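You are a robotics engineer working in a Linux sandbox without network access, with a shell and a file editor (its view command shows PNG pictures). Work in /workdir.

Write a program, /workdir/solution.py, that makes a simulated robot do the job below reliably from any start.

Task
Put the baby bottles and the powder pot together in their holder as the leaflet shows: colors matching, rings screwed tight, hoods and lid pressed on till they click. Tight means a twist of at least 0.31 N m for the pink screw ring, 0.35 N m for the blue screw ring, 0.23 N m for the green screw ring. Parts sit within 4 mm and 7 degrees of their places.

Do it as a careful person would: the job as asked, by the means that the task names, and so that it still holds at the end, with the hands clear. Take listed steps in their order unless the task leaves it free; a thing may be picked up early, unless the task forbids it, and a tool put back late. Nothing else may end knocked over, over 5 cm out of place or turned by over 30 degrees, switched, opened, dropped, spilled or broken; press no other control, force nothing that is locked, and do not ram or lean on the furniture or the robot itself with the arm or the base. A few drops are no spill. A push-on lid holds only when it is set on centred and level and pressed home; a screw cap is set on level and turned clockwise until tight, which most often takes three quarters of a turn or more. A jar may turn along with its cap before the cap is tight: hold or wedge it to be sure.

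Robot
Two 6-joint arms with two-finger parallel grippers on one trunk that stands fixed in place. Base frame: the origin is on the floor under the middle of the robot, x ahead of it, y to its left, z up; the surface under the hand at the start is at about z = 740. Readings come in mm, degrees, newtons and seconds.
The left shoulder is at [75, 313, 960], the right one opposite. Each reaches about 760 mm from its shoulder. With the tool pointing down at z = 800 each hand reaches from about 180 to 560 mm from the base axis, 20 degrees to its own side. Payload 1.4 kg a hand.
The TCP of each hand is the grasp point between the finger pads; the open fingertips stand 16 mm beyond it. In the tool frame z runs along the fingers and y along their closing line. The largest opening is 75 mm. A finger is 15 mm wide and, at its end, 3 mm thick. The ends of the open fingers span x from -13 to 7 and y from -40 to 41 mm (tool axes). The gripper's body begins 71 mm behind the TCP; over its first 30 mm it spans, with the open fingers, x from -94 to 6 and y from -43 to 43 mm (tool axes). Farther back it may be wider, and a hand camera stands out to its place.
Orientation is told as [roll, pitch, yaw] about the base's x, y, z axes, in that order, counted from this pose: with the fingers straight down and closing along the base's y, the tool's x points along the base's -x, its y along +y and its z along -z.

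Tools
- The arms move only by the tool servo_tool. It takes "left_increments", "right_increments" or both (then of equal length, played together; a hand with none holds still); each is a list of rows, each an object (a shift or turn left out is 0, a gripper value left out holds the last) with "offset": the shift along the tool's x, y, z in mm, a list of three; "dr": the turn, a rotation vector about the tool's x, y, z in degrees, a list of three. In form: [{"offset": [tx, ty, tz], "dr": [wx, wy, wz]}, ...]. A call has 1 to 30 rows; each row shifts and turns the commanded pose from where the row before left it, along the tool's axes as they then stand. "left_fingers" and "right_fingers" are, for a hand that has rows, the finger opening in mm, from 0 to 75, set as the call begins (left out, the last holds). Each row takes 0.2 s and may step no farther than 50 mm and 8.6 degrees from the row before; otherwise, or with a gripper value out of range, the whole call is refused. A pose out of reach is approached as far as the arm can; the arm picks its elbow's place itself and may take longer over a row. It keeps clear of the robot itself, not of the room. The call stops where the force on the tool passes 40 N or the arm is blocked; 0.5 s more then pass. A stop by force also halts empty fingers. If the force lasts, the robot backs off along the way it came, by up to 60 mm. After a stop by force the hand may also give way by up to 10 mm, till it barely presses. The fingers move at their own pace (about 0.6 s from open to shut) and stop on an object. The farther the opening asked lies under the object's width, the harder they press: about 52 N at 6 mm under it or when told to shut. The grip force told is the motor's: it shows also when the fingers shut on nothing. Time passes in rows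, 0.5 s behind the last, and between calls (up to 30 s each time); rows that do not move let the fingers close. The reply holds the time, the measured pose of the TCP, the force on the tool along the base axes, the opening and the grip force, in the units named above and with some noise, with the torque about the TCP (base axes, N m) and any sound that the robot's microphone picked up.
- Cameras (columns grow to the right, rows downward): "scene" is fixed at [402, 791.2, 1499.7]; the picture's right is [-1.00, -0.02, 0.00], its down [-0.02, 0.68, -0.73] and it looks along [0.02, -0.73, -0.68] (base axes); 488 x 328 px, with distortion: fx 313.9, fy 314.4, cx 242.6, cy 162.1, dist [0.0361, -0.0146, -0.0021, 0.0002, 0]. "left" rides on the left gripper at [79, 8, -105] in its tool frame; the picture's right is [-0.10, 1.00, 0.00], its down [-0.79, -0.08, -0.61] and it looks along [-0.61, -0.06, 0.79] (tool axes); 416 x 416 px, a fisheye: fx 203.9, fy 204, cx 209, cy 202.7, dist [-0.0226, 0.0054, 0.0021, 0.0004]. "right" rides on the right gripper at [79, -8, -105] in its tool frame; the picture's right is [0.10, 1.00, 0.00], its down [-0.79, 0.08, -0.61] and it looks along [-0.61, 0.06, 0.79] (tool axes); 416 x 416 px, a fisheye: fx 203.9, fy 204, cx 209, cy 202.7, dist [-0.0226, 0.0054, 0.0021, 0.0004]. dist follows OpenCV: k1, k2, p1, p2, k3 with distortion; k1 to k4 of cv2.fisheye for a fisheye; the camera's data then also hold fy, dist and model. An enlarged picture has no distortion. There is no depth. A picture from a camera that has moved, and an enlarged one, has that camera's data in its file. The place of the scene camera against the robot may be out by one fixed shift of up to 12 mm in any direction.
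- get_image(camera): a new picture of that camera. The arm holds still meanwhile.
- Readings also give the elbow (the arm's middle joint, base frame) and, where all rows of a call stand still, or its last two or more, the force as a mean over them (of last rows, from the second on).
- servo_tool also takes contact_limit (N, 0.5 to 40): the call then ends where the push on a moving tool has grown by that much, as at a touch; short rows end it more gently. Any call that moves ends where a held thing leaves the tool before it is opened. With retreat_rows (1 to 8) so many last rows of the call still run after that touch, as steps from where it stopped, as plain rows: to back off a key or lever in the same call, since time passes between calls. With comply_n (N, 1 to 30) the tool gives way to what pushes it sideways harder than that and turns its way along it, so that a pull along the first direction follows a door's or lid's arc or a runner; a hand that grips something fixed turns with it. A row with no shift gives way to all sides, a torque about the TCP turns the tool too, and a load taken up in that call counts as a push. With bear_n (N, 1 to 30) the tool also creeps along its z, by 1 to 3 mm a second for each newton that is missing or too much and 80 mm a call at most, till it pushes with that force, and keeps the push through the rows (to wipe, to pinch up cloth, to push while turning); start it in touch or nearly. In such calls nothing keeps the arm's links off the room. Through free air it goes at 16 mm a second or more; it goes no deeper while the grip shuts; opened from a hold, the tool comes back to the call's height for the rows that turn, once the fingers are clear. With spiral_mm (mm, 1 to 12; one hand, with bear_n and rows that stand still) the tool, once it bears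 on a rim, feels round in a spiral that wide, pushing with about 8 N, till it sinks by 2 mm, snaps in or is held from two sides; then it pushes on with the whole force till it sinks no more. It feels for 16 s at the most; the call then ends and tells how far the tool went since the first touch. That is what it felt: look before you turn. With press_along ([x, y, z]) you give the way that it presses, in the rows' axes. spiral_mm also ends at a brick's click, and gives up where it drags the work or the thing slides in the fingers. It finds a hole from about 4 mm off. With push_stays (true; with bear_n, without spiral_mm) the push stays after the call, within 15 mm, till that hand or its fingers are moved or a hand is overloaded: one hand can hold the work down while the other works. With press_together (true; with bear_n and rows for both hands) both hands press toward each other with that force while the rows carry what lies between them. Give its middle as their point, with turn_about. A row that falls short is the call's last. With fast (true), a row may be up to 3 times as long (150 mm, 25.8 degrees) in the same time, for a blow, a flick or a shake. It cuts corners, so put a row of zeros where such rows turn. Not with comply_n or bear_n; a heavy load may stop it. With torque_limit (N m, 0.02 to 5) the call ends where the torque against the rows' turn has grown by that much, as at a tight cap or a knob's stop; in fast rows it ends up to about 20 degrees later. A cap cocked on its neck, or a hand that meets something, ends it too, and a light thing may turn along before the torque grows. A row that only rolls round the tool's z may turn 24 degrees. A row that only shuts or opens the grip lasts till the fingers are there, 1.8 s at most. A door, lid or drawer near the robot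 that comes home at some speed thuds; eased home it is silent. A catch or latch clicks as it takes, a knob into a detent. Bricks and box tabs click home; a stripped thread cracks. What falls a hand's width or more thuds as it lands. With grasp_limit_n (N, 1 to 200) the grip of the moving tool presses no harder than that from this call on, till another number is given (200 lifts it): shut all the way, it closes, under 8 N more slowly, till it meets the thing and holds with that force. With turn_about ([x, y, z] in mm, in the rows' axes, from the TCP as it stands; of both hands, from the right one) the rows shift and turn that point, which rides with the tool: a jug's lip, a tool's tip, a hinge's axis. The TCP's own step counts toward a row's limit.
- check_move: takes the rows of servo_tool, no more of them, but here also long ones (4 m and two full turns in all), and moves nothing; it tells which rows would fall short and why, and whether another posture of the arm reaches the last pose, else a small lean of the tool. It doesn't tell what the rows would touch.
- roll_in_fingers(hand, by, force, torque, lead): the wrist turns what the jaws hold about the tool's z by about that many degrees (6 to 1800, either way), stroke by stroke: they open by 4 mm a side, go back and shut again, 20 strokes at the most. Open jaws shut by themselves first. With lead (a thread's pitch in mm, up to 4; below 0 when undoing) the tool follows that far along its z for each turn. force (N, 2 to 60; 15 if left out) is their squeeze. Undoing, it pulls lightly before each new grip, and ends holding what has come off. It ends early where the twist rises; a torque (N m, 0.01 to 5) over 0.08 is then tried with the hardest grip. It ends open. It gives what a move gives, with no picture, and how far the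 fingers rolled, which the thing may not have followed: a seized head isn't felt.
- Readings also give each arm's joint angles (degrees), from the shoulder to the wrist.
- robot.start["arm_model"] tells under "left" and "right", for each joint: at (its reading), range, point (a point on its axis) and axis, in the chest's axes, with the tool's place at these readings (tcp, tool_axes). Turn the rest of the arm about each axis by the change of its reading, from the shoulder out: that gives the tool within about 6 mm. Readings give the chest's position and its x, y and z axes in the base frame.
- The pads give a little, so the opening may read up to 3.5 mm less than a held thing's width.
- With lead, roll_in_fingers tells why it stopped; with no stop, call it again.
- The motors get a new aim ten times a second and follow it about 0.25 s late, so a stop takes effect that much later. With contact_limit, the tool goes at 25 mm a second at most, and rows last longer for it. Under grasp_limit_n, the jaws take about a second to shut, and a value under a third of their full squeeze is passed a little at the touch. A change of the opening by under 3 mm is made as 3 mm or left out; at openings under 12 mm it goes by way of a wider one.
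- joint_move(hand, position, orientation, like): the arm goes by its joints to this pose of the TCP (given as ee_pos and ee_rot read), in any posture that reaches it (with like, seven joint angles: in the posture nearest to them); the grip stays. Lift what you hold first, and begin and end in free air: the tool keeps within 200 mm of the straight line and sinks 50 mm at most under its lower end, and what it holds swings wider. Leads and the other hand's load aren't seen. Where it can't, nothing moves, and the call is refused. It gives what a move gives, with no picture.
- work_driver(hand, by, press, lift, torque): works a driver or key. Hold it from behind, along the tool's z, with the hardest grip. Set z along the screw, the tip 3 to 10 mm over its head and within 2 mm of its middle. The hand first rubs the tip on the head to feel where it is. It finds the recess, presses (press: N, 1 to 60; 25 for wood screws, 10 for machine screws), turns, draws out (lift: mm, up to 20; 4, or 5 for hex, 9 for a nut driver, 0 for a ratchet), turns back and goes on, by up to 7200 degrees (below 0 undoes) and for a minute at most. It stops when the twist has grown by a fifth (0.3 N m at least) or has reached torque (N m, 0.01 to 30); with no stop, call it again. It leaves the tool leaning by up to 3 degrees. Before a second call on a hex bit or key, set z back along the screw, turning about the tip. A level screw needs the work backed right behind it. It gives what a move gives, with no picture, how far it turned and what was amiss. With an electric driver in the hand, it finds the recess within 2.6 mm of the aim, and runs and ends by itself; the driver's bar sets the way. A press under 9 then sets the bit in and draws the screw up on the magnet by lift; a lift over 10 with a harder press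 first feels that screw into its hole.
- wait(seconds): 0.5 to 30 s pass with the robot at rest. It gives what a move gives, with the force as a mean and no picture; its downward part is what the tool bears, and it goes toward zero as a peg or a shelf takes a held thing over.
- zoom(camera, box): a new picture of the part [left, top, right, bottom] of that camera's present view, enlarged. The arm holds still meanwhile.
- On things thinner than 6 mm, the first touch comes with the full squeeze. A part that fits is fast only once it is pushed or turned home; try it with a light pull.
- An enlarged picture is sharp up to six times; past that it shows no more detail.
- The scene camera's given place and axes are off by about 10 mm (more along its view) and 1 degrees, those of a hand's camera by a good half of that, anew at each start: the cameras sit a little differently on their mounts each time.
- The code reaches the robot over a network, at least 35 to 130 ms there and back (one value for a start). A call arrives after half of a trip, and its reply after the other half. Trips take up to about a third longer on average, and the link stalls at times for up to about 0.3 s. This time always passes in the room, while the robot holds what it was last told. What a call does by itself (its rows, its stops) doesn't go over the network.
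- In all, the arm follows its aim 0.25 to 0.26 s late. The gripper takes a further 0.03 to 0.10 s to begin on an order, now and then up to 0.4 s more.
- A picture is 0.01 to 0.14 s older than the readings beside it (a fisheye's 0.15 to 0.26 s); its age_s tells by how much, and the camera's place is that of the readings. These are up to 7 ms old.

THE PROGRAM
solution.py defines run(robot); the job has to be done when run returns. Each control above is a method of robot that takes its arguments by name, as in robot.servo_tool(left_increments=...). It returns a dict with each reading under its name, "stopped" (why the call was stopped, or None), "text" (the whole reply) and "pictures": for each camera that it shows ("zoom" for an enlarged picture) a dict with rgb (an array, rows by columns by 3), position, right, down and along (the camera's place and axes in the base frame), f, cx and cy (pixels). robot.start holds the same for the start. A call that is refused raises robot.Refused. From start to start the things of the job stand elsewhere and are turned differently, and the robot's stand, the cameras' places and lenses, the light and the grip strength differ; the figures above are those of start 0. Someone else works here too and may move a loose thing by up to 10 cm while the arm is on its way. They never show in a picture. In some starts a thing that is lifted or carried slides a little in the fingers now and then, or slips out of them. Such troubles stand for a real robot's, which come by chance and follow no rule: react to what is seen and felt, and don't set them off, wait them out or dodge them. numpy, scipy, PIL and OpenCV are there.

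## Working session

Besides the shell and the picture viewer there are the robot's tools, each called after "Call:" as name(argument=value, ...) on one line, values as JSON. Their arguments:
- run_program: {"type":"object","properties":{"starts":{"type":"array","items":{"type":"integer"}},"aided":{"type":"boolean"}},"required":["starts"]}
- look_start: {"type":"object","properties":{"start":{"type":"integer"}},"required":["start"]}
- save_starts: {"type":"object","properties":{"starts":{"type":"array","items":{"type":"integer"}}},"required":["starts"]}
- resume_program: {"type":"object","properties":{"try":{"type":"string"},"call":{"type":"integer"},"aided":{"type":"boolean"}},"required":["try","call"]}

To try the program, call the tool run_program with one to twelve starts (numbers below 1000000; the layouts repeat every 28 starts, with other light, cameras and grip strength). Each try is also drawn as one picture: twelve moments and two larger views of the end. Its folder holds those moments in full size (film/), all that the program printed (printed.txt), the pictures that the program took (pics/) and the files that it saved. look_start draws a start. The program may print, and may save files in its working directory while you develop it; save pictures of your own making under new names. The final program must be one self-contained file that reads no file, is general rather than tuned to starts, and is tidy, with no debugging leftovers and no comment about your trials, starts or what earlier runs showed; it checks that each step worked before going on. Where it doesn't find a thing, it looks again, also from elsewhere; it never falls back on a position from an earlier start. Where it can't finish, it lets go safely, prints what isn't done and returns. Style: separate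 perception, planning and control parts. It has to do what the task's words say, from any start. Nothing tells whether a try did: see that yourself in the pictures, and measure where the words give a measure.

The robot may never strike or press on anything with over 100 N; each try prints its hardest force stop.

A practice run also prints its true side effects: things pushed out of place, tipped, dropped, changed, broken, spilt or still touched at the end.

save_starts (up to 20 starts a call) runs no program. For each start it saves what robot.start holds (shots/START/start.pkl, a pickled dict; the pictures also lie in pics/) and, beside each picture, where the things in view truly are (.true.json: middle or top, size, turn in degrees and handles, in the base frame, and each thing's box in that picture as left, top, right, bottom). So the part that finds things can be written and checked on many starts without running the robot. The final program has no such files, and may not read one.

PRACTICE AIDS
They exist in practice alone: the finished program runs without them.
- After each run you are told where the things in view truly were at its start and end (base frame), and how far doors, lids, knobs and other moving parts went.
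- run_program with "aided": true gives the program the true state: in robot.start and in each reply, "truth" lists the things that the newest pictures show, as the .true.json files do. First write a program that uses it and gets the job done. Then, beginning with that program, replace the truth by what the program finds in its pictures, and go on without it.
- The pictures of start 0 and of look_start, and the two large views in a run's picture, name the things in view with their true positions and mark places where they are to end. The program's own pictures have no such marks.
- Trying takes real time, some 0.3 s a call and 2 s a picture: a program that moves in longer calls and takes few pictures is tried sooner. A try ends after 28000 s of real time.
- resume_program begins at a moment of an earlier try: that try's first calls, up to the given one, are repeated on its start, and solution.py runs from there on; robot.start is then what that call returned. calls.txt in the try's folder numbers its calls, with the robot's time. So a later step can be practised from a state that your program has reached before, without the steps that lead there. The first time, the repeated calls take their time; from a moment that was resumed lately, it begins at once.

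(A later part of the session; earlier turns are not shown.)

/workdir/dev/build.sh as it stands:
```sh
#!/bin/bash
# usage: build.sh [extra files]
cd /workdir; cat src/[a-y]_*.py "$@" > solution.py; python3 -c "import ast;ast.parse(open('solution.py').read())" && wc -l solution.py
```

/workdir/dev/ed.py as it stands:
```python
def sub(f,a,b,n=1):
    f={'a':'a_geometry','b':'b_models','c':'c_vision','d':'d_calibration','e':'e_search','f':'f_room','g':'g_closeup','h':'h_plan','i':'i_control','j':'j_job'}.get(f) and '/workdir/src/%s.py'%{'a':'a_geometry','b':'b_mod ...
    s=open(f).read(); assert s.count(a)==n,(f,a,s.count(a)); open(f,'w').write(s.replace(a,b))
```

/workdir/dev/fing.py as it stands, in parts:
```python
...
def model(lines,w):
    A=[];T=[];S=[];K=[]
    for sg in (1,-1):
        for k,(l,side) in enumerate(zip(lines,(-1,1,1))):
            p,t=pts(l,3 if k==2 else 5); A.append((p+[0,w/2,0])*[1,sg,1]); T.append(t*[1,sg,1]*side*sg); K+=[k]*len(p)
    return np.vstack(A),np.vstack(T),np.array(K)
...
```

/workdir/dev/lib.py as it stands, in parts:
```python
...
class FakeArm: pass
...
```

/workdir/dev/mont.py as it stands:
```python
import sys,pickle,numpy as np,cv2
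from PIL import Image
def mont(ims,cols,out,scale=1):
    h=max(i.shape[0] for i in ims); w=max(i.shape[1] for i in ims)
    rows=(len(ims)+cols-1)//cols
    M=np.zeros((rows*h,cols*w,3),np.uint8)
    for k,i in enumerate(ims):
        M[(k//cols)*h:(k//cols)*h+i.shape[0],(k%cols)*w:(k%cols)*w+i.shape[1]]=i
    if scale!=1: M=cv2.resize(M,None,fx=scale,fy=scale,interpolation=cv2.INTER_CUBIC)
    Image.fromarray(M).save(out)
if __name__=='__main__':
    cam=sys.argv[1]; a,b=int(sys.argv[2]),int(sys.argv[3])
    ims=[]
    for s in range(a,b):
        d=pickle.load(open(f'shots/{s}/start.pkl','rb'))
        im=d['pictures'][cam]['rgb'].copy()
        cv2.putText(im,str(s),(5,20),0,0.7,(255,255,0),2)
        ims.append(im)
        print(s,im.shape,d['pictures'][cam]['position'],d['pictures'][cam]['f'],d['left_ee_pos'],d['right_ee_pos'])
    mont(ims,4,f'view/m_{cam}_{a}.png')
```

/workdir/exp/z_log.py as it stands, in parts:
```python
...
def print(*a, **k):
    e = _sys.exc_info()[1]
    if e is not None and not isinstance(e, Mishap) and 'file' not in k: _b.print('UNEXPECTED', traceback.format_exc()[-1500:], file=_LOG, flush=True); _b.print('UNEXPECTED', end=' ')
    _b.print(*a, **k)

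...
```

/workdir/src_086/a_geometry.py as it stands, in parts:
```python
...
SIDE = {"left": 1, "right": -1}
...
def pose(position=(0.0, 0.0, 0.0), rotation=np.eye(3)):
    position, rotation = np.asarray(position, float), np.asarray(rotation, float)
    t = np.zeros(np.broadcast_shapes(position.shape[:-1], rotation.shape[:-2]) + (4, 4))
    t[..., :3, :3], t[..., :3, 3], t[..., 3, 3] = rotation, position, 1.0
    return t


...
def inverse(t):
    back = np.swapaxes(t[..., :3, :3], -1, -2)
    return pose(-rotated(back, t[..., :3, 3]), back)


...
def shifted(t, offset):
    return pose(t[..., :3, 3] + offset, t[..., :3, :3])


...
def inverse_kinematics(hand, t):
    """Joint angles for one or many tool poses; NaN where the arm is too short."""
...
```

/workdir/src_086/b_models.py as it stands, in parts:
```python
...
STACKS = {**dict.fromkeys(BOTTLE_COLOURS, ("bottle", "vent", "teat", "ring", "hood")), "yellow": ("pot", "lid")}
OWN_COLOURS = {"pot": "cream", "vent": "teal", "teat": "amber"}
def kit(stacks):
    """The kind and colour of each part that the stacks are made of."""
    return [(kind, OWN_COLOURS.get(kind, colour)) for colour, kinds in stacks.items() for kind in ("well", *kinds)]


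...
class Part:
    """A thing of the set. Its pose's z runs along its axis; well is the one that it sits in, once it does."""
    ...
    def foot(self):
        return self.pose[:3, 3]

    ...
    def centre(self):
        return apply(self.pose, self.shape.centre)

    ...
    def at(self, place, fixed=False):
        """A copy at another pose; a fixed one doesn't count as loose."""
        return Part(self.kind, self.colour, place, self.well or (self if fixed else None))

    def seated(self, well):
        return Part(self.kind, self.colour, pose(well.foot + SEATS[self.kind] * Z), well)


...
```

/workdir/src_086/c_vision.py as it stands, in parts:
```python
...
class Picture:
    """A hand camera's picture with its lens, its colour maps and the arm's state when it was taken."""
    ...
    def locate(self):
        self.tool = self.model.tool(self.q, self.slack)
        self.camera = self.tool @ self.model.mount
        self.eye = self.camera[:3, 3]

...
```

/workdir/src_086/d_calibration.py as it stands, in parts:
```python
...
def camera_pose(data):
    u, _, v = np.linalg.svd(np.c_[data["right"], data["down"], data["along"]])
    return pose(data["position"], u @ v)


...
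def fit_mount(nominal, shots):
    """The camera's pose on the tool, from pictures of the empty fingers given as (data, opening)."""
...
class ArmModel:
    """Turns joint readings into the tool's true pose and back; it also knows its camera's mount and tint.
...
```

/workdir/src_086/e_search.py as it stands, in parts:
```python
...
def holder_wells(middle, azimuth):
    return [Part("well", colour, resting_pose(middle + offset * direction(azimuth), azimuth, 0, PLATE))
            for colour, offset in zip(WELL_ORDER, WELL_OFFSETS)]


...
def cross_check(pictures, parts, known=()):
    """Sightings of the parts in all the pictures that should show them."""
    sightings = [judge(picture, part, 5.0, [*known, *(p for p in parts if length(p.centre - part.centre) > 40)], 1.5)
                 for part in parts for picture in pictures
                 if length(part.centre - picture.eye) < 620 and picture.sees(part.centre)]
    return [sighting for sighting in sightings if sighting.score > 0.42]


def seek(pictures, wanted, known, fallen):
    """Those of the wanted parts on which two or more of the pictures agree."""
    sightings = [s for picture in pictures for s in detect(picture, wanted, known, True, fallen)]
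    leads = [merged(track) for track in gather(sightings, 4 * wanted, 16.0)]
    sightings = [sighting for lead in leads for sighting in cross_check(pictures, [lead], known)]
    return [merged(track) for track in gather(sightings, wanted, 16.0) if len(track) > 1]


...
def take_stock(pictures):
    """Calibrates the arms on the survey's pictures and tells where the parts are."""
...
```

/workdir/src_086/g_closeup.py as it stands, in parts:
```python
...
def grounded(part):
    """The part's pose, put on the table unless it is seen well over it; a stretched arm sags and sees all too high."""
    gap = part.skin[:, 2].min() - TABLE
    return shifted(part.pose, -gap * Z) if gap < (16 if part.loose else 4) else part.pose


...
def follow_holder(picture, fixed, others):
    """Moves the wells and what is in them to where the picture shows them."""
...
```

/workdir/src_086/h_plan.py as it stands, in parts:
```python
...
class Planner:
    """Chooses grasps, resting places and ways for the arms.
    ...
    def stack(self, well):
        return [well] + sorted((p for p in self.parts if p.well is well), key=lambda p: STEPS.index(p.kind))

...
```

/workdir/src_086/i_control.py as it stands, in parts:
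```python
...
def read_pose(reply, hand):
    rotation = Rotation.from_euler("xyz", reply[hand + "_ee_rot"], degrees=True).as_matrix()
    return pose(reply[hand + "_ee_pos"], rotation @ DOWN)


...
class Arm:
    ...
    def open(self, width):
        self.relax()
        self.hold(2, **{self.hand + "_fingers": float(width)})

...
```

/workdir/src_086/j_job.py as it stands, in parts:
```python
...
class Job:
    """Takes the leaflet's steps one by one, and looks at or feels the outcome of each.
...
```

```bash
cd /workdir/dev; cat > w1.py <<'EOF'
from lib import *
import re
def clean_run(run):
    st=pickle.load(open('/workdir/shots/0/start.pkl','rb')); arms={}
    for h in SIDE:
        a=FakeArm(); a.nominal=inverse(read_pose(st,h))@camera_pose(st['pictures'][h]); a.model=ArmModel(h,a.nominal); a.q=None; arms[h]=a
    files=sorted(glob.glob(f'/workdir/runs/{run}/pics/*.png'),key=lambda f:int(f.split('/')[-1].split('_')[0]))
    def load(f,h,w):
        d=json.load(open(f[:-4]+'.json')); d['rgb']=cv2.imread(f)[:,:,::-1].copy(); a=arms[h]
        q=inverse_kinematics(h,camera_pose(d)@inverse(a.nominal))
        a.slack=np.zeros(6) if a.q is None else np.sign(np.round(q-a.q)); a.q=q; a.opening=w
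        return Picture(d,a)
    return arms,files,load
def surveys(files):
    names=[f.split('/')[-1][:-4].split('_') for f in files]; out=[]; i=3
    while i<len(files)-19:
        if all(names[i+k][1]==('left','right')[k%2] for k in range(20)) and all(int(names[i+k+1][0])==int(names[i+k][0])+1 for k in range(0,20,2)): out.append(files[i:i+20]); i+=20
        else: i+=1
    return out
if __name__=='__main__':
    run=sys.argv[1]; arms,files,load=clean_run(run)
    pics=[load(f,h,75) for f,h in zip(files[:2],SIDE)]
    z=[f for f in files if 'zoom' in f][:4]
    for i,h in enumerate(SIDE): arms[h].model.mount=fit_mount(arms[h].model.mount,[(load(z[i],h,75),75.),(load(z[2+i],h,24),24.)])
    for p in pics: p.locate()
    S=[[load(f,('left','right')[k%2],4) for k,f in enumerate(s)] for s in surveys(files)]
    print(len(S)); parts=take_stock(pics+S[0]); print(len(parts),[(p.name,p.centre.round()) for p in parts if p.kind in('well','bottle')])
    for s in S:
        for p in s: p.locate()
    wells=holder_wells(np.array([347.,21,0]),90)
    for k in (2,3):
        for sgn in (90,-90):
            W=holder_wells(np.array([347.,21,0]),sgn); w={x.colour:x for x in W}
            fixed=W+[Part('bottle','pink',pose()).seated(w['pink']),Part('pot','cream',pose()).seated(W[3])]
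            if w['pink'].foot[1]<0: break
        for p in S[k]: follow_holder(p,fixed,[])
        print('wells',[x.foot.round() for x in W])
        g=Part('bottle','green',pose()).seated(w['green']); g.well=None
        t=time.time(); c=cross_check(S[k],[g],fixed); print('seated',len(c),[round(s.score,2) for s in c],time.time()-t)
        for dz in (10,26): c=cross_check(S[k],[g.at(shifted(g.pose,dz*Z))],fixed); print('high',dz,len(c),[round(s.score,2) for s in c])
        c=cross_check(S[1],[g],fixed); print('empty well',len(c),[round(s.score,2) for s in c])
        print('seek',[p.centre for p in seek(S[k],[('bottle','green')],fixed,True)])
EOF
OMP_NUM_THREADS=1 python3 w1.py 086_start333
```

```text
Traceback (most recent call last):
  File "/workdir/dev/w1.py", line 24, in <module>
    for i,h in enumerate(SIDE): arms[h].model.mount=fit_mount(arms[h].model.mount,[(load(z[i],h,75),75.),(load(z[2+i],h,24),24.)])
                                                    ~~~~~~~~~^^^^^^^^^^^^^^^^^^^^^^^^^^^^^^^^^^^^^^^^^^^^^^^^^^^^^^^^^^^^^^^^^^^^^
  File "/workdir/src/d_calibration.py", line 26, in fit_mount
    views = [(Lens(data), cv2.GaussianBlur(data["rgb"].max(-1).astype(np.float32), (0, 0), 0.6),
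              ~~~~^^^^^^
  File "/workdir/src/c_vision.py", line 40, in __init__
    self.focal = np.array([data["f"], data.get("fy", data["f"])], float)
                           ~~~~^^^^^
TypeError: 'Picture' object is not subscriptable
```

```bash
cd /workdir/dev; python3 - <<'EOF'
s=open('w1.py').read()
s=s.replace("def clean_run(run):","def raw(f):\n    d=json.load(open(f[:-4]+'.json')); d['rgb']=cv2.imread(f)[:,:,::-1].copy(); return d\ndef clean_run(run):")
s=s.replace("load(z[i],h,75)","raw(z[i])").replace("load(z[2+i],h,24)","raw(z[2+i])")
open('w1.py','w').write(s)
EOF
OMP_NUM_THREADS=1 python3 w1.py 086_start333
```

```text
6
21 [('pink well', array([ 578., -280.,  768.])), ('blue well', array([ 594., -201.,  768.])), ('green well', array([ 610., -123.,  768.])), ('yellow well', array([625., -44., 768.])), ('pink bottle', array([479., 239., 820.])), ('blue bottle', array([462., -49., 820.])), ('green bottle', array([371., 344., 820.]))]
wells [array([ 350., -101.,  748.]), array([350., -21., 748.]), array([350.,  59., 748.]), array([350., 139., 748.])]
seated 5 [0.5, 0.46, 0.74, 0.77, 0.48] 0.4465818405151367
high 10 3 [0.43, 0.66, 0.46]
high 26 0 []
empty well 0 []
seek []
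wells [array([ 349., -100.,  748.]), array([349., -20., 748.]), array([350.,  60., 748.]), array([350., 140., 748.])]
seated 6 [0.58, 0.74, 0.5, 0.69, 0.54, 0.44] 0.4935178756713867
high 10 5 [0.51, 0.46, 0.6, 0.43, 0.55]
high 26 0 []
empty well 0 []
seek []
```

```bash
cd /workdir; grep -n "def well_for" -A16 src/h_plan.py; grep -n "def stack" -A8 src/h_plan.py; grep -n "def kit" -B12 -A8 src/b_models.py; grep -n "def next_carry" -A45 src/h_plan.py; cat runs/082_start328/printed.txt; cat exp/z_drop.py; grep -l "does not sit right" runs/0[678]*/printed.txt | xargs grep -H "" | grep -v "time " | cut -c1-140 | head -50
```

```text
405:    def well_for(self, part):
406-        """The well that a loose part is meant for: the one it is over, or else by its rank from right to left."""
407-        alike = sorted((p for p in self.parts if p.loose and p.name == part.name), key=lambda p: p.centre[1])
408-        filled = [p.well.colour for p in self.parts if p.kind == part.kind and p.well]
409-        colours = [c for c in WELL_ORDER if (part.kind, part.colour) in kit({c: self.stacks[c]}) and c not in filled]
410-        wells = sorted((well for well in self.site if well.colour in colours), key=lambda well: well.foot[1])
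411-        under = [w for w in wells if length(flat(w.foot - part.centre)) < 22 and part.centre[2] > TABLE + 70]
412-        return (under + [wells[alike.index(part)]])[0]
413-
414-    def unblocked(self, carry, depth=0):
415-        """The carry itself or, where a loose part is in its way, the carry that takes that one aside."""
416-        if carry is None or not np.isfinite(carry.cost) or depth > 3:
417-            raise Mishap("there is no way to take it")
418-        obstacles = [part for part in self.others(carry.part) if part.loose]
419-        tools = self.drawn_in(carry.hand, np.array([carry.part.frame @ carry.grasp, carry.end]))
420-        opening = carry.handling.opening
421-        gaps = self.gaps(carry.hand, self.models[carry.hand].nearest(tools), opening, obstacles)[3:].min(1)
210:    def stack(self, well):
211-        return [well] + sorted((p for p in self.parts if p.well is well), key=lambda p: STEPS.index(p.kind))
212-
213-    def later(self, part, well):
214-        """What will stand round a part when its turn comes."""
215-        step = STEPS.index(part.kind)
216-        stacks = [Part(kind, own.colour, pose()).seated(own) for own in self.site for kind in self.stacks[own.colour]
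217-                  if STEPS.index(kind) < step + (own is not well)]
218-        return self.site + stacks + [p for p in self.others(part) if p.loose and STEPS.index(p.kind) >= step]
133-WELL_PITCH = 80.0
134-WELL_ORDER = ("pink", "blue", "green", "yellow")
135-WELL_OFFSETS = WELL_PITCH * (np.arange(4) - 1.5)
136-BOTTLE_COLOURS = WELL_ORDER[:3]
137-# The leaflet's order, and how high over its well's floor each part ends.
138-SEATS = {"pot": 0.0, "bottle": 0.0, "vent": 27.0, "teat": 117.0, "feeder": 0.0, "ring": 101.3, "lid": 52.0,
139-         "hood": 114.6}
140-STEPS = list(SEATS)
141-STACKS = {**dict.fromkeys(BOTTLE_COLOURS, ("bottle", "vent", "teat", "ring", "hood")), "yellow": ("pot", "lid")}
142-OWN_COLOURS = {"pot": "cream", "vent": "teal", "teat": "amber"}
143-
144-
145:def kit(stacks):
146-    """The kind and colour of each part that the stacks are made of."""
147-    return [(kind, OWN_COLOURS.get(kind, colour)) for colour, kinds in stacks.items() for kind in ("well", *kinds)]
148-
149-
150-KIT = kit(STACKS)
151-
152-
153-@dataclass(eq=False)
436:    def next_carry(self, part, hops):
437-        """The next carry on a loose part's way into the holder; hops tells how many it has had."""
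438-        well, others = self.well_for(part), self.others(part)
439-        picks, goal = self.picks(part, others), part.seated(well)
440-        carry = self.join(part, picks, goal, self.seats(goal, others))
441-        if carry.cost > HOP_COST * (1 + hops) + cheapest(picks) or np.isinf(carry.cost):
442-            hop = self.hop(part)
443-            if hop and hop.cost + HOP_COST * (1 + hops) < carry.cost:
444-                carry = hop
445-        return self.unblocked(carry)
446-
447-    def rescue(self):
448-        """A carry that brings out a part which could not be taken once the holder is filled, if there is one."""
449-        for part in (p for p in self.parts if p.loose):
450-            well = self.well_for(part)
451-            later = cheapest(self.picks(part, self.later(part, well)))
452-            if later > 5 and later > 2 + cheapest(self.picks(part, self.others(part))):
453-                return self.unblocked(self.hop(part))
454-        return None
455-
456-    def site_costs(self, feet):
457-        """For holders whose wells stand at the given feet, a guess of what the job would cost."""
458-        radius = np.array([length(flat(feet - arm_base(hand))) for hand in SIDE])
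459-        screwing = ((np.maximum(radius - 440, 0) / 45) ** 2 + (np.maximum(290 - radius, 0) / 30) ** 2).min(0)
460-        costs = screwing[:, :3].sum(1) + 3 * (ramp(self.room.distance(feet + 60 * Z), 130, 50) ** 2).sum(1)
461-        for part in (p for p in self.parts if p.loose):
462-            there = strain(feet[:, WELL_ORDER.index(self.well_for(part).colour)])
463-            direct = (np.maximum(strain(part.centre)[:, None], there) + 2 * there).min(0)
464-            costs += np.minimum(direct, HOP_COST + strain(part.centre).min() + 2 * there.min(0))
465-            gap = length(flat(feet[:, :, None] - part.skin[::3])).min((1, 2)) - 50
466-            costs += HOP_COST * np.where(gap < 6, 1.0, 0.2 * ramp(gap, 50, 6))
467-        return costs
468-
469-    def holder_carry(self):
470-        """Chooses where the holder is to stand and tells the next carry toward that; none if it stands well."""
471-        wells = self.site = self.wells
472-        poses = np.array(box(np.arange(self.front, 540, 15.0), np.arange(-300, 301, 20.0), np.arange(-180, 180, 10.0)))
473-        feet = flat(poses)[:, None] + WELL_OFFSETS[:, None] * direction(poses[:, 2:]) + wells[0].foot[2] * Z
474-        swing = np.abs(wrap(poses[:, 2] - heading(wells[0].pose[:3, 0])))
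475-        keep = (self.room.space(feet).min(1) > 48) & (swing < 115) & (feet[..., 0].min(1) >= self.front)
476-        costs = self.site_costs(feet[keep]) + 2 * HOP_COST + swing[keep] / 60
477-        staying = self.site_costs(np.array([[well.foot for well in wells]]))[0]
478-        picks = {index: self.picks(wells[index], self.others(*wells)) for index in (1, 2)}
479-        for place in poses[keep][np.argsort(costs)[:min(200, np.sum(costs < staying))]]:
480-            site = holder_wells(flat(place), place[2])
481-            in_way = [part for part in self.others(*wells)
blue bottle: it does not go into its place
All parts are in their places, tight and clicked.

# development only: lets go of each kind once, to exercise the recovery
_DROPPED = set()
def _drop(self, arm, rest):
    h = self.hold.handling; log('FORCED DROP', self.hold.part.name); print('(forced drop: %s)' % self.hold.part.name)
    arm.open(min(arm.opening + 12, WIDEST)); arm.line(shifted(arm.tool, rest * Z)); arm.shut(h)
    self.check(arm)
_rise0 = Job.rise
def _rise(self, arm, height, **k):
    if self.hold and height > 30 and self.hold.part.kind not in _DROPPED and self.hold.part.kind not in ('bottle', 'pot', 'feeder') and arm.q[2] > 45:
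        _DROPPED.add(self.hold.part.kind)
        arm.line(shifted(arm.tool, 24 * Z)); _drop(self, arm, 25)
    return _rise0(self, arm, height, **k)
Job.rise = _rise
_lay0 = Job.lay_down
def _lay(self, arm, end):
    if self.hold.part.kind == 'well' and 'site' not in _DROPPED:
        _DROPPED.add('site'); arm.line(shifted(end, 20 * Z)); _drop(self, arm, 30)
    return _lay0(self, arm, end)
Job.lay_down = _lay
_fh = Job.find_holder
def _find_holder(self, pictures):
    w = self.planner.wells; b = [p.foot.round() for p in w[::3]]
    n = len(cross_check(pictures, w, [p for p in self.parts if p.loose])) if not any(p.well for p in self.parts) else -1
    _fh(self, pictures); log('HOLDER', n, b, '->', [p.foot.round() for p in w[::3]], _true((w[1].centre + w[2].centre) / 2))
Job.find_holder = _find_holder
runs/061_start102/printed.txt:cream pot: it is not where it was seen before
runs/061_start102/printed.txt:cream pot: it does not sit right
runs/061_start102/printed.txt:All parts are in their places, tight and clicked.
runs/066_start111/printed.txt:green hood: it does not sit right
runs/066_start111/printed.txt:All parts are in their places, tight and clicked.
runs/076_start301/printed.txt:holder: it slipped out of the fingers
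runs/076_start301/printed.txt:pink bottle: the pink well is not where it was seen before
runs/076_start301/printed.txt:pink bottle: the pink well is not where it was seen before
runs/076_start301/printed.txt:green bottle: it slipped out of the fingers
runs/076_start301/printed.txt:green bottle: it does not sit right
runs/076_start301/printed.txt:pink bottle: it does not sit right
runs/076_start301/printed.txt:pink bottle: the pink well is not where it was seen before
runs/076_start301/printed.txt:green bottle: the hand does not get to it
runs/076_start301/printed.txt:green bottle: the green well is not where it was seen before
runs/076_start301/printed.txt:pink bottle: the pink well is not where it was seen before
runs/076_start301/printed.txt:green bottle: the green well is not where it was seen before
runs/076_start301/printed.txt:yellow lid: it does not sit right
runs/076_start301/printed.txt:Not done: yellow lid (not found), pink hood, green hood, teal vent, green ring, amber teat, pink ring, teal ve
runs/076_start304/printed.txt:blue hood: it does not click
runs/076_start304/printed.txt:blue hood: it does not click
runs/076_start304/printed.txt:blue hood: it does not sit right
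runs/076_start304/printed.txt:All parts are in their places, tight and clicked.
runs/076_start306/printed.txt:pink hood: it does not sit right
runs/076_start306/printed.txt:All parts are in their places, tight and clicked.
runs/079_start319/printed.txt:cream pot: it does not sit right
runs/079_start319/printed.txt:teal vent: the fingers did not get hold of it
runs/079_start319/printed.txt:blue ring: there is no way to take it
runs/079_start319/printed.txt:blue ring: there is no way to take it
runs/079_start319/printed.txt:blue ring: there is no way to take it
runs/079_start319/printed.txt:blue ring: there is no way to take it
runs/079_start319/printed.txt:blue ring: there is no way to take it
runs/079_start319/printed.txt:blue ring: there is no way to take it
runs/079_start319/printed.txt:blue ring: there is no way to take it
runs/079_start319/printed.txt:Not done: blue hood, blue ring
runs/085_start18/printed.txt:{'pink baby bottle': ([290.0, 175.0, 766.0], 90), 'pink bottle hood': ([420.0, -27.0, 763.0], 180)}
runs/085_start18/printed.txt:seen [('pink bottle', 89)] missing []
runs/085_start18/printed.txt:pink hood L 5.0 to tilt 0
runs/085_start18/printed.txt:pink hood L -2.5 to tilt 0
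runs/085_start18/printed.txt:pink bottle -30.0 it does not sit right
runs/085_start18/printed.txt:{'pink bottle hood': ([427.0, 118.0, 763.0], 180)}
runs/085_start18/printed.txt:seen [] missing []
runs/085_start18/printed.txt:{'pink bottle hood': ([427.0, 118.0, 763.0], 180)}
runs/085_start22/printed.txt:{'pink baby bottle': ([410.0, 78.0, 766.0], 90)}
runs/085_start22/printed.txt:seen [('pink bottle', 89)] missing [('hood', 'green')]
runs/085_start22/printed.txt:pink bottle -45.0 it does not sit right
runs/085_start22/printed.txt:{}
runs/085_start22/printed.txt:seen [] missing [('hood', 'green')]
runs/085_start22/printed.txt:{}
runs/086_start333/printed.txt:green bottle: the left arm was stopped
runs/086_start333/printed.txt:green bottle: it does not sit right
```

```bash
cd /workdir/dev; cat > /tmp/e2.py <<'EOF'
from ed import sub
sub('j', '''    def look_round(self):
''', '''    def search_stacks(self, pictures):
        """Seeks missing parts on the stacks that are ready for them, where a search of the table passes them over."""
        for well in self.planner.wells:
            due = kit({well.colour: self.planner.stacks[well.colour]})[len(self.planner.stack(well)):]
            if due and due[0] in self.missing:
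                part = Part(*due[0], pose()).seated(well)
                if len(cross_check(pictures, [part], self.parts)) > 2:
                    self.parts.append(part)

    def look_round(self):
''')
sub('j', '''            self.parts.append(part.at(grounded(part)))
        self.unsure, self.doubted = False, []
''', '''            self.parts.append(part.at(grounded(part)))
        self.search_stacks(pictures)
        self.unsure, self.doubted = False, []
''')
EOF
PYTHONPATH=. python3 /tmp/e2.py; grep -n "class Planner" -A28 ../src/h_plan.py | grep -n "def \|self\." | head -20
cat > w2.py <<'EOF'
from w1 import *
run='086_start333'; arms,files,load=clean_run(run)
pics=[load(f,h,75) for f,h in zip(files[:2],SIDE)]
z=[f for f in files if 'zoom' in f][:4]
for i,h in enumerate(SIDE): arms[h].model.mount=fit_mount(arms[h].model.mount,[(raw(z[i]),75.),(raw(z[2+i]),24.)])
for p in pics: p.locate()
S=[[load(f,('left','right')[k%2],4) for k,f in enumerate(s)] for s in surveys(files)]
take_stock(pics+S[0])
for s in S:
    for p in s: p.locate()
def test(k,have,stacks=None):
    W=holder_wells(np.array([349.5,20,0]),90); w={x.colour:x for x in W}
    parts=W+[Part(kd,OWN_COLOURS.get(kd,c),pose()).seated(w[c]) for kd,c in have]
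    j=Job.__new__(Job); j.parts=parts; j.planner=Planner.__new__(Planner); j.planner.parts=parts; j.planner.stacks=dict(STACKS,**(stacks or {}))
    try: j.planner.wells=W
    except AttributeError: pass
    for well in W:
        due=kit({well.colour:j.planner.stacks[well.colour]})[len(j.planner.stack(well)):]
        if due: print('   ',due[0],well.colour,[round(s.score,2) for s in cross_check(S[k],[Part(*due[0],pose()).seated(well)],parts)])
    n=len(parts); j.search_stacks(S[k]); print(k,'found',[(p.name,p.well.colour) for p in parts[n:]])
test(1,[]); test(1,[('pot','yellow'),('bottle','pink')]); test(2,[('pot','yellow'),('bottle','pink')])
F={c:('feeder','hood') for c in('pink','blue')}
for k in (3,4,5):
    test(k,[('pot','yellow'),('feeder','pink'),('feeder','blue')],F); test(k,[('pot','yellow'),('feeder','pink'),('feeder','blue'),('hood','pink'),('hood','blue'),('lid','yellow'),('bottle','green')],F)
EOF
OMP_NUM_THREADS=1 python3 w2.py
```

```text
8:195-    def __init__(self, models, room, parts):
9:196-        self.models, self.room, self.parts = models, room, parts
10:197-        self.site, self.stacks, self.failed, self.grace = self.wells, dict(STACKS), [], 0.0
11:198-        self.front = min(part.centre[0] for part in parts)
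14:201-    def wells(self):
15:202-        return [part for part in self.parts if part.kind == "well"]
17:204-    def others(self, *parts):
18:205-        return [other for other in self.parts if other not in parts]
20:207-    def moving_with(self, part):
21:208-        return self.wells if part.kind == "well" else [part]
23:210-    def stack(self, well):
24:211-        return [well] + sorted((p for p in self.parts if p.well is well), key=lambda p: STEPS.index(p.kind))
26:213-    def later(self, part, well):
29:216-        stacks = [Part(kind, own.colour, pose()).seated(own) for own in self.site for kind in self.stacks[own.colour]
    ('bottle', 'pink') pink [0.7, 0.65, 0.64, 0.54, 0.57, 0.73, 0.71]
    ('bottle', 'blue') blue []
    ('bottle', 'green') green []
    ('pot', 'cream') yellow [0.49, 0.54, 0.54, 0.46, 0.51, 0.46]
1 found [('pink bottle', 'pink'), ('cream pot', 'yellow')]
    ('vent', 'teal') pink []
    ('bottle', 'blue') blue []
    ('bottle', 'green') green []
    ('lid', 'yellow') yellow []
1 found []
    ('vent', 'teal') pink []
    ('bottle', 'blue') blue []
    ('bottle', 'green') green [0.49, 0.44, 0.74, 0.79, 0.49]
    ('lid', 'yellow') yellow []
2 found [('green bottle', 'green')]
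    ('hood', 'pink') pink [0.75, 0.88, 0.45, 0.93, 0.88, 0.86, 0.87]
    ('hood', 'blue') blue [0.9, 0.88, 0.75, 0.77, 0.79, 0.72, 0.58, 0.91]
    ('bottle', 'green') green [0.58, 0.74, 0.46, 0.7, 0.54, 0.44]
    ('lid', 'yellow') yellow [0.94, 0.52, 0.75, 0.88, 0.63, 0.89, 0.62, 0.88, 0.87]
3 found [('pink hood', 'pink'), ('blue hood', 'blue'), ('green bottle', 'green'), ('yellow lid', 'yellow')]
    ('vent', 'teal') green []
3 found []
    ('hood', 'pink') pink [0.95, 0.86, 0.89, 0.72, 0.89, 0.88]
    ('hood', 'blue') blue [0.87, 0.9, 0.83, 0.78, 0.67, 0.81, 0.71, 0.84, 0.86]
    ('bottle', 'green') green [0.61, 0.64, 0.49, 0.77, 0.66, 0.51, 0.63]
    ('lid', 'yellow') yellow [0.95, 0.57, 0.94, 0.93, 0.83, 0.77, 0.92, 0.88, 0.89, 0.82]
4 found [('pink hood', 'pink'), ('blue hood', 'blue'), ('green bottle', 'green'), ('yellow lid', 'yellow')]
    ('vent', 'teal') green []
4 found []
    ('hood', 'pink') pink [0.81, 0.92, 0.61, 0.78, 0.86, 0.87, 0.84]
    ('hood', 'blue') blue [0.9, 0.88, 0.78, 0.88, 0.8, 0.84, 0.5, 0.84, 0.44]
    ('bottle', 'green') green [0.51, 0.78, 0.62, 0.72]
    ('lid', 'yellow') yellow [0.95, 0.52, 0.64, 0.69, 0.92, 0.59, 0.85, 0.81, 0.9, 0.73]
5 found [('pink hood', 'pink'), ('blue hood', 'blue'), ('green bottle', 'green'), ('yellow lid', 'yellow')]
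    ('vent', 'teal') green []
5 found []
```

```bash
cd /workdir; dev/build.sh; awk 'length>120' solution.py | wc -l; python3 -c "import solution; print('ok')"; cp -r src src_087; cp solution.py bak/solution_087.py
```

```text
2963 solution.py
0
ok
```

Call:
run_program(starts=[340,341,342,343,344,345,346,347])

```text
start 340: the program ran to its end; ended at 1540 s after 848 calls; force stops 0; side effects: none; picture: runs/087_start340/film.png
truly, at the start (base frame, mm): bottle holder middle [477.0, -186.0, 757.0], turned -91.0 degrees; pink baby bottle middle [608.0, 154.0, 796.0], turned -29.0 degrees; vent tube middle [564.0, -143.0, 752.0], turned 174.0 degrees; rubber teat middle [379.0, -110.0, 758.0], turned -137.0 degrees; blue baby bottle middle [638.0, -23.0, 796.0], turned -93.0 degrees; vent tube middle [394.0, -298.0, 752.0], turned -165.0 degrees; rubber teat middle [370.0, -428.0, 758.0], turned 66.0 degrees; green baby bottle middle [610.0, -211.0, 796.0], turned -175.0 degrees; vent tube middle [642.0, -580.0, 752.0], turned -95.0 degrees; rubber teat middle [370.0, -345.0, 758.0], turned -73.0 degrees; milk powder pot middle [333.0, -9.0, 770.0], turned 114.0 degrees; pink screw ring middle [623.0, -392.0, 751.0], turned -37.0 degrees; pink bottle hood middle [477.0, 99.0, 762.0], turned 62.0 degrees; blue screw ring middle [366.0, -532.0, 751.0], turned -170.0 degrees; blue bottle hood middle [540.0, 236.0, 762.0], turned 172.0 degrees; green screw ring middle [305.0, -274.0, 751.0], turned 86.0 degrees
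truly, at the end (base frame, mm): bottle holder middle [307.0, -21.0, 757.0], turned -90.0 degrees; pink baby bottle middle [307.0, 99.0, 804.0], turned 42.0 degrees; blue baby bottle middle [308.0, 19.0, 804.0], turned -8.0 degrees; green baby bottle middle [307.0, -61.0, 804.0], turned -105.0 degrees; rubber teat middle [309.0, 20.0, 883.0], turned 10.0 degrees; milk powder pot middle [305.0, -140.0, 778.0], turned 114.0 degrees; pink screw ring middle [307.0, 99.0, 860.0], turned 152.0 degrees; pink bottle hood middle [307.0, 99.0, 885.0], turned 62.0 degrees; blue screw ring middle [308.0, 19.0, 860.0], turned 42.0 degrees; blue bottle hood middle [308.0, 19.0, 885.0], turned -173.0 degrees; green screw ring middle [307.0, -61.0, 860.0], turned -91.0 degrees; green bottle hood middle [307.0, -61.0, 885.0], turned 135.0 degrees; pot lid middle [305.0, -140.0, 807.0], turned -143.0 degrees; thumb nut middle [359.0, 450.0, 748.0], turned 180.0 degrees; cocoa spray button middle [519.0, 400.0, 952.0], slid to -0.0 (shut 0.0, open 4.0); cocoa spray collar middle [519.0, 400.0, 937.0], turned to 0.0 degrees (shut 0.0, open 35.0)
truly, parts that move: cocoa spray button slides from 0 (shut) to 4 (open) mm: -0 at the start, -0 to -0 on the way, -0 at the end; cocoa spray collar turns from 0 (shut) to 35 (open) degrees: 0 at the start, 0 to 0 on the way, 0 at the end
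All parts are in their places, tight and clicked.

start 341: the program ran to its end; ended at 1657 s after 911 calls; force stops 0; side effects: none; picture: runs/087_start341/film.png
truly, at the start (base frame, mm): bottle holder middle [511.0, -120.0, 757.0], turned -177.0 degrees; pink baby bottle middle [519.0, 4.0, 796.0], turned -1.0 degrees; vent tube middle [349.0, -209.0, 752.0], turned 58.0 degrees; rubber teat middle [479.0, -347.0, 758.0], turned 172.0 degrees; blue baby bottle middle [520.0, 93.0, 796.0], turned -89.0 degrees; vent tube middle [549.0, -396.0, 752.0], turned -171.0 degrees; rubber teat middle [465.0, -479.0, 758.0], turned 12.0 degrees; green baby bottle middle [422.0, 8.0, 796.0], turned -7.0 degrees; vent tube middle [711.0, -237.0, 752.0], turned -124.0 degrees; rubber teat middle [388.0, -321.0, 758.0], turned -6.0 degrees; milk powder pot middle [593.0, 40.0, 770.0], turned -103.0 degrees; pink screw ring middle [564.0, -301.0, 751.0], turned 175.0 degrees; pink bottle hood middle [381.0, 130.0, 762.0], turned -149.0 degrees; blue screw ring middle [539.0, -490.0, 751.0], turned -24.0 degrees; blue bottle hood middle [580.0, 188.0, 762.0], turned -68.0 degrees; green screw ring middle [516.0, -226.0, 751.0], turned -85.0 degrees
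truly, at the end (base frame, mm): bottle holder middle [364.0, 0.0, 757.0], turned 90.0 degrees; pink baby bottle middle [364.0, -119.0, 804.0], turned 11.0 degrees; rubber teat middle [365.0, -41.0, 883.0], turned -137.0 degrees; blue baby bottle middle [365.0, -40.0, 804.0], turned -57.0 degrees; green baby bottle middle [365.0, 39.0, 804.0], turned 65.0 degrees; milk powder pot middle [365.0, 120.0, 778.0], turned -103.0 degrees; pink screw ring middle [364.0, -119.0, 860.0], turned -12.0 degrees; pink bottle hood middle [364.0, -119.0, 885.0], turned -15.0 degrees; blue screw ring middle [365.0, -40.0, 860.0], turned 129.0 degrees; blue bottle hood middle [365.0, -40.0, 885.0], turned -68.0 degrees; green screw ring middle [365.0, 39.0, 860.0], turned 110.0 degrees; green bottle hood middle [365.0, 39.0, 885.0], turned -46.0 degrees; pot lid middle [365.0, 120.0, 807.0], turned 113.0 degrees; thumb nut middle [409.0, 550.0, 748.0], turned 180.0 degrees; thumb nut middle [409.0, 620.0, 748.0], turned 180.0 degrees; cocoa spray button middle [569.0, 500.0, 952.0], slid to -0.0 (shut 0.0, open 4.0)
truly, parts that move: cocoa spray button slides from 0 (shut) to 4 (open) mm: -0 at the start, -0 to -0 on the way, -0 at the end
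pink bottle: it slipped out of the fingers
All parts are in their places, tight and clicked.

start 342: the program ran to its end; ended at 1398 s after 806 calls; force stops 0; side effects: none; picture: runs/087_start342/film.png
truly, at the start (base frame, mm): bottle holder middle [447.0, -66.0, 757.0], turned -95.0 degrees; pink baby bottle middle [536.0, 172.0, 796.0], turned -67.0 degrees; vent tube middle [626.0, 22.0, 756.0], turned -100.0 degrees; rubber teat middle [252.0, -262.0, 758.0], turned -54.0 degrees; blue baby bottle middle [335.0, 155.0, 796.0], turned -126.0 degrees; vent tube middle [549.0, -311.0, 757.0], turned -86.0 degrees; rubber teat middle [613.0, -381.0, 758.0], turned 157.0 degrees; green baby bottle middle [330.0, -26.0, 796.0], turned 18.0 degrees; vent tube middle [399.0, -271.0, 752.0], turned 120.0 degrees; rubber teat middle [314.0, -322.0, 758.0], turned -92.0 degrees; milk powder pot middle [340.0, 67.0, 770.0], turned -96.0 degrees; pink screw ring middle [569.0, -194.0, 751.0], turned 91.0 degrees; pink bottle hood middle [346.0, 497.0, 762.0], turned -4.0 degrees; blue screw ring middle [387.0, -404.0, 751.0], turned -79.0 degrees; blue bottle hood middle [370.0, 294.0, 762.0], turned -119.0 degrees; green screw ring middle [270.0, -168.0, 751.0], turned 48.0 degrees
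truly, at the end (base frame, mm): bottle holder middle [357.0, -40.0, 757.0], turned -40.0 degrees; pink baby bottle middle [266.0, 37.0, 804.0], turned 16.0 degrees; rubber teat middle [388.0, -67.0, 883.0], turned -8.0 degrees; blue baby bottle middle [325.0, -14.0, 804.0], turned -100.0 degrees; green baby bottle middle [388.0, -66.0, 804.0], turned 68.0 degrees; milk powder pot middle [449.0, -116.0, 778.0], turned -95.0 degrees; pink screw ring middle [266.0, 37.0, 860.0], turned -77.0 degrees; pink bottle hood middle [266.0, 37.0, 885.0], turned -34.0 degrees; blue screw ring middle [325.0, -14.0, 860.0], turned 70.0 degrees; blue bottle hood middle [325.0, -14.0, 885.0], turned -119.0 degrees; green screw ring middle [388.0, -66.0, 860.0], turned -154.0 degrees; green bottle hood middle [388.0, -66.0, 885.0], turned 179.0 degrees; pot lid middle [449.0, -116.0, 807.0], turned -97.0 degrees; thumb nut middle [309.0, 600.0, 748.0], turned 180.0 degrees; cocoa spray middle [469.0, 550.0, 835.0], turned -90.0 degrees; cross bar middle [379.0, 630.0, 750.0], turned -90.0 degrees
All parts are in their places, tight and clicked.

start 343: the program ran to its end; ended at 1827 s after 1034 calls; force stops 0; side effects: none; picture: runs/087_start343/film.png
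truly, at the start (base frame, mm): bottle holder middle [732.0, -46.0, 757.0], turned -104.0 degrees; pink baby bottle middle [585.0, -9.0, 796.0], turned 23.0 degrees; vent tube middle [542.0, -186.0, 752.0], turned -97.0 degrees; rubber teat middle [485.0, -372.0, 758.0], turned -41.0 degrees; blue baby bottle middle [536.0, 331.0, 796.0], turned 24.0 degrees; vent tube middle [800.0, -290.0, 752.0], turned -128.0 degrees; rubber teat middle [610.0, -385.0, 758.0], turned -98.0 degrees; green baby bottle middle [651.0, 272.0, 796.0], turned -148.0 degrees; vent tube middle [499.0, -287.0, 752.0], turned 39.0 degrees; rubber teat middle [616.0, -485.0, 758.0], turned 87.0 degrees; milk powder pot middle [532.0, 202.0, 770.0], turned -24.0 degrees; pink screw ring middle [463.0, -111.0, 751.0], turned -1.0 degrees; pink bottle hood middle [446.0, 265.0, 762.0], turned -79.0 degrees; blue screw ring middle [516.0, -475.0, 751.0], turned 115.0 degrees; blue bottle hood middle [499.0, -24.0, 762.0], turned -127.0 degrees; green screw ring middle [577.0, -288.0, 751.0], turned -63.0 degrees
truly, at the end (base frame, mm): bottle holder middle [452.0, -261.0, 757.0], turned -91.0 degrees; pink baby bottle middle [454.0, -142.0, 804.0], turned 19.0 degrees; blue baby bottle middle [454.0, -222.0, 804.0], turned 10.0 degrees; rubber teat middle [454.0, -223.0, 883.0], turned -18.0 degrees; green baby bottle middle [452.0, -302.0, 804.0], turned -108.0 degrees; rubber teat middle [452.0, -303.0, 883.0], turned 105.0 degrees; milk powder pot middle [449.0, -381.0, 778.0], turned -24.0 degrees; pink screw ring middle [454.0, -142.0, 860.0], turned 153.0 degrees; pink bottle hood middle [454.0, -142.0, 885.0], turned -96.0 degrees; blue screw ring middle [454.0, -222.0, 860.0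], turned -78.0 degrees; blue bottle hood middle [454.0, -222.0, 885.0], turned -161.0 degrees; green screw ring middle [452.0, -302.0, 860.0], turned 88.0 degrees; green bottle hood middle [452.0, -302.0, 885.0], turned -154.0 degrees; pot lid middle [449.0, -381.0, 807.0], turned -4.0 degrees; cocoa spray button middle [669.0, 500.0, 952.0], slid to -0.0 (shut 0.0, open 4.0)
truly, parts that move: cocoa spray button slides from 0 (shut) to 4 (open) mm: -0 at the start, -0 to -0 on the way, -0 at the end
All parts are in their places, tight and clicked.

start 344: the program ran to its end; ended at 1462 s after 813 calls; force stops 0; side effects: none; picture: runs/087_start344/film.png
truly, at the start (base frame, mm): bottle holder middle [410.0, -128.0, 757.0], turned -88.0 degrees; pink baby bottle middle [434.0, 183.0, 796.0], turned 178.0 degrees; vent tube middle [469.0, -521.0, 756.0], turned -96.0 degrees; rubber teat middle [320.0, -58.0, 758.0], turned -122.0 degrees; blue baby bottle middle [537.0, 233.0, 796.0], turned -177.0 degrees; vent tube middle [230.0, -509.0, 752.0], turned 8.0 degrees; rubber teat middle [234.0, -235.0, 758.0], turned -69.0 degrees; green baby bottle middle [521.0, -50.0, 796.0], turned -141.0 degrees; vent tube middle [356.0, -355.0, 752.0], turned 36.0 degrees; rubber teat middle [316.0, -495.0, 758.0], turned 90.0 degrees; milk powder pot middle [581.0, 99.0, 770.0], turned 103.0 degrees; pink screw ring middle [306.0, -151.0, 751.0], turned -19.0 degrees; pink bottle hood middle [420.0, 97.0, 762.0], turned -115.0 degrees; blue screw ring middle [310.0, -242.0, 751.0], turned -157.0 degrees; blue bottle hood middle [294.0, 125.0, 762.0], turned -166.0 degrees; green screw ring middle [267.0, -391.0, 751.0], turned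 -53.0 degrees
truly, at the end (base frame, mm): bottle holder middle [410.0, -128.0, 757.0], turned -88.0 degrees; pink baby bottle middle [405.0, -8.0, 804.0], turned 173.0 degrees; blue baby bottle middle [408.0, -90.0, 804.0], turned -152.0 degrees; green baby bottle middle [411.0, -169.0, 804.0], turned -82.0 degrees; rubber teat middle [410.0, -170.0, 883.0], turned 169.0 degrees; milk powder pot middle [415.0, -248.0, 778.0], turned 69.0 degrees; pink bottle hood middle [405.0, -8.0, 885.0], turned -99.0 degrees; blue screw ring middle [408.0, -90.0, 860.0], turned 1.0 degrees; blue bottle hood middle [408.0, -90.0, 885.0], turned -167.0 degrees; green screw ring middle [411.0, -169.0, 860.0], turned 130.0 degrees; green bottle hood middle [411.0, -169.0, 885.0], turned -24.0 degrees; pot lid middle [415.0, -248.0, 807.0], turned 71.0 degrees; cocoa spray button middle [469.0, 450.0, 952.0], slid to -0.0 (shut 0.0, open 4.0); cocoa spray collar middle [469.0, 450.0, 937.0], turned to 0.0 degrees (shut 0.0, open 35.0); thumb nut middle [309.0, 570.0, 748.0], turned 180.0 degrees; cocoa spray middle [469.0, 450.0, 835.0], turned -90.0 degrees
truly, parts that move: cocoa spray button slides from 0 (shut) to 4 (open) mm: -0 at the start, -0 to -0 on the way, -0 at the end; cocoa spray collar turns from 0 (shut) to 35 (open) degrees: 0 at the start, 0 to 0 on the way, 0 at the end
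All parts are in their places, tight and clicked.

start 345: the program ran to its end; ended at 1475 s after 819 calls; force stops 0; side effects: none; picture: runs/087_start345/film.png
truly, at the start (base frame, mm): bottle holder middle [414.0, 205.0, 757.0], turned 0.0 degrees; pink baby bottle middle [359.0, 442.0, 796.0], turned -100.0 degrees; vent tube middle [502.0, -107.0, 800.0], turned -142.0 degrees; rubber teat middle [317.0, -171.0, 758.0], turned -104.0 degrees; blue baby bottle middle [551.0, 302.0, 796.0], turned 93.0 degrees; vent tube middle [229.0, 47.0, 752.0], turned -21.0 degrees; rubber teat middle [356.0, -1.0, 758.0], turned -106.0 degrees; green baby bottle middle [541.0, 598.0, 796.0], turned 64.0 degrees; vent tube middle [566.0, -245.0, 752.0], turned 154.0 degrees; rubber teat middle [417.0, 2.0, 758.0], turned -155.0 degrees; milk powder pot middle [550.0, 513.0, 770.0], turned 98.0 degrees; pink screw ring middle [340.0, 332.0, 751.0], turned 33.0 degrees; pink bottle hood middle [325.0, 554.0, 762.0], turned 9.0 degrees; blue screw ring middle [382.0, 92.0, 751.0], turned 96.0 degrees; blue bottle hood middle [376.0, 688.0, 762.0], turned 70.0 degrees; green screw ring middle [645.0, -104.0, 751.0], turned 106.0 degrees
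truly, at the end (base frame, mm): bottle holder middle [271.0, 21.0, 757.0], turned 80.0 degrees; pink baby bottle middle [251.0, -95.0, 804.0], turned -100.0 degrees; blue baby bottle middle [265.0, -19.0, 804.0], turned 88.0 degrees; rubber teat middle [265.0, -20.0, 883.0], turned -125.0 degrees; green baby bottle middle [279.0, 61.0, 804.0], turned 28.0 degrees; milk powder pot middle [291.0, 138.0, 778.0], turned 93.0 degrees; pink screw ring middle [251.0, -95.0, 860.0], turned 114.0 degrees; pink bottle hood middle [251.0, -95.0, 885.0], turned -75.0 degrees; blue screw ring middle [265.0, -19.0, 860.0], turned -169.0 degrees; blue bottle hood middle [265.0, -19.0, 885.0], turned 79.0 degrees; green screw ring middle [279.0, 61.0, 860.0], turned -108.0 degrees; green bottle hood middle [279.0, 61.0, 885.0], turned 180.0 degrees; pot lid middle [291.0, 138.0, 807.0], turned 13.0 degrees; cocoa spray button middle [469.0, 800.0, 952.0], slid to -0.0 (shut 0.0, open 4.0); cocoa spray collar middle [469.0, 800.0, 937.0], turned to 0.0 degrees (shut 0.0, open 35.0); cocoa spray middle [469.0, 800.0, 835.0], turned -90.0 degrees
truly, parts that move: cocoa spray button slides from 0 (shut) to 4 (open) mm: -0 at the start, -0 to -0 on the way, -0 at the end; cocoa spray collar turns from 0 (shut) to 35 (open) degrees: 0 at the start, 0 to 0 on the way, 0 at the end
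All parts are in their places, tight and clicked.

start 346: the program ran to its end; ended at 1729 s after 943 calls; force stops 0; side effects: none; picture: runs/087_start346/film.png
truly, at the start (base frame, mm): bottle holder middle [507.0, -97.0, 757.0], turned -89.0 degrees; pink baby bottle middle [395.0, 175.0, 796.0], turned -44.0 degrees; vent tube middle [312.0, -239.0, 748.0], turned 78.0 degrees; rubber teat middle [366.0, -68.0, 758.0], turned 119.0 degrees; blue baby bottle middle [578.0, 235.0, 796.0], turned 84.0 degrees; vent tube middle [654.0, -82.0, 752.0], turned 23.0 degrees; rubber teat middle [405.0, -424.0, 758.0], turned 74.0 degrees; green baby bottle middle [397.0, 15.0, 796.0], turned 152.0 degrees; vent tube middle [590.0, -497.0, 752.0], turned 159.0 degrees; rubber teat middle [328.0, -382.0, 758.0], turned -141.0 degrees; milk powder pot middle [602.0, 22.0, 770.0], turned 43.0 degrees; pink screw ring middle [658.0, -240.0, 751.0], turned -146.0 degrees; pink bottle hood middle [411.0, 374.0, 762.0], turned 73.0 degrees; blue screw ring middle [437.0, -339.0, 751.0], turned -31.0 degrees; blue bottle hood middle [518.0, 350.0, 762.0], turned -2.0 degrees; green screw ring middle [673.0, -383.0, 751.0], turned -78.0 degrees
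truly, at the end (base frame, mm): bottle holder middle [357.0, -22.0, 757.0], turned -90.0 degrees; pink baby bottle middle [358.0, 98.0, 804.0], turned 41.0 degrees; blue baby bottle middle [357.0, 19.0, 804.0], turned -146.0 degrees; green baby bottle middle [356.0, -61.0, 804.0], turned 172.0 degrees; rubber teat middle [357.0, 20.0, 883.0], turned -45.0 degrees; milk powder pot middle [357.0, -142.0, 778.0], turned 41.0 degrees; pink screw ring middle [358.0, 98.0, 860.0], turned 52.0 degrees; pink bottle hood middle [358.0, 98.0, 885.0], turned 73.0 degrees; blue screw ring middle [357.0, 19.0, 860.0], turned -174.0 degrees; blue bottle hood middle [357.0, 19.0, 885.0], turned -2.0 degrees; green screw ring middle [356.0, -61.0, 860.0], turned 58.0 degrees; green bottle hood middle [356.0, -61.0, 885.0], turned 85.0 degrees; pot lid middle [357.0, -142.0, 807.0], turned 136.0 degrees; thumb nut middle [409.0, 550.0, 748.0], turned 180.0 degrees; thumb nut middle [409.0, 620.0, 748.0], turned 180.0 degrees; cocoa spray button middle [569.0, 500.0, 952.0], slid to -0.0 (shut 0.0, open 4.0)
truly, parts that move: cocoa spray button slides from 0 (shut) to 4 (open) mm: -0 at the start, -0 to -0 on the way, -0 at the end
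teal vent: it slipped out of the fingers
All parts are in their places, tight and clicked.

start 347: the program ran to its end; ended at 1777 s after 988 calls; force stops 0; side effects: none; picture: runs/087_start347/film.png
truly, at the start (base frame, mm): bottle holder middle [566.0, 30.0, 757.0], turned -91.0 degrees; pink baby bottle middle [720.0, 413.0, 796.0], turned 9.0 degrees; vent tube middle [671.0, -362.0, 752.0], turned -117.0 degrees; rubber teat middle [424.0, -233.0, 758.0], turned -31.0 degrees; blue baby bottle middle [441.0, 161.0, 796.0], turned -152.0 degrees; vent tube middle [411.0, -403.0, 752.0], turned 109.0 degrees; rubber teat middle [414.0, -171.0, 758.0], turned 66.0 degrees; green baby bottle middle [672.0, 246.0, 796.0], turned 60.0 degrees; vent tube middle [471.0, -59.0, 752.0], turned 17.0 degrees; rubber teat middle [494.0, -405.0, 758.0], turned 123.0 degrees; milk powder pot middle [731.0, 114.0, 770.0], turned -175.0 degrees; pink screw ring middle [391.0, 64.0, 751.0], turned 150.0 degrees; pink bottle hood middle [443.0, 386.0, 762.0], turned 2.0 degrees; blue screw ring middle [781.0, -265.0, 751.0], turned 176.0 degrees; blue bottle hood middle [542.0, 300.0, 762.0], turned -42.0 degrees; green screw ring middle [517.0, -206.0, 751.0], turned 48.0 degrees
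truly, at the end (base frame, mm): bottle holder middle [400.0, -40.0, 757.0], turned -91.0 degrees; pink baby bottle middle [401.0, 79.0, 804.0], turned -1.0 degrees; rubber teat middle [400.0, -2.0, 883.0], turned -67.0 degrees; blue baby bottle middle [401.0, -1.0, 804.0], turned 172.0 degrees; green baby bottle middle [398.0, -81.0, 804.0], turned 92.0 degrees; milk powder pot middle [397.0, -160.0, 778.0], turned 141.0 degrees; pink screw ring middle [401.0, 79.0, 860.0], turned -87.0 degrees; pink bottle hood middle [401.0, 79.0, 885.0], turned 2.0 degrees; blue screw ring middle [401.0, -1.0, 860.0], turned -109.0 degrees; blue bottle hood middle [401.0, -1.0, 885.0], turned -53.0 degrees; green screw ring middle [398.0, -81.0, 860.0], turned -171.0 degrees; green bottle hood middle [398.0, -81.0, 885.0], turned -100.0 degrees; pot lid middle [397.0, -160.0, 807.0], turned -1.0 degrees; cocoa spray button middle [619.0, 600.0, 952.0], slid to -0.0 (shut 0.0, open 4.0); cocoa spray collar middle [619.0, 600.0, 937.0], turned to 0.0 degrees (shut 0.0, open 35.0); cocoa spray middle [619.0, 600.0, 835.0], turned -90.0 degrees
truly, parts that move: cocoa spray button slides from 0 (shut) to 4 (open) mm: -0 at the start, -0 to -0 on the way, -0 at the end; cocoa spray collar turns from 0 (shut) to 35 (open) degrees: 0 at the start, 0 to 0 on the way, 0 at the end
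teal vent: the fingers did not get hold of it
teal vent: it is not where it was seen before
All parts are in their places, tight and clicked.
```

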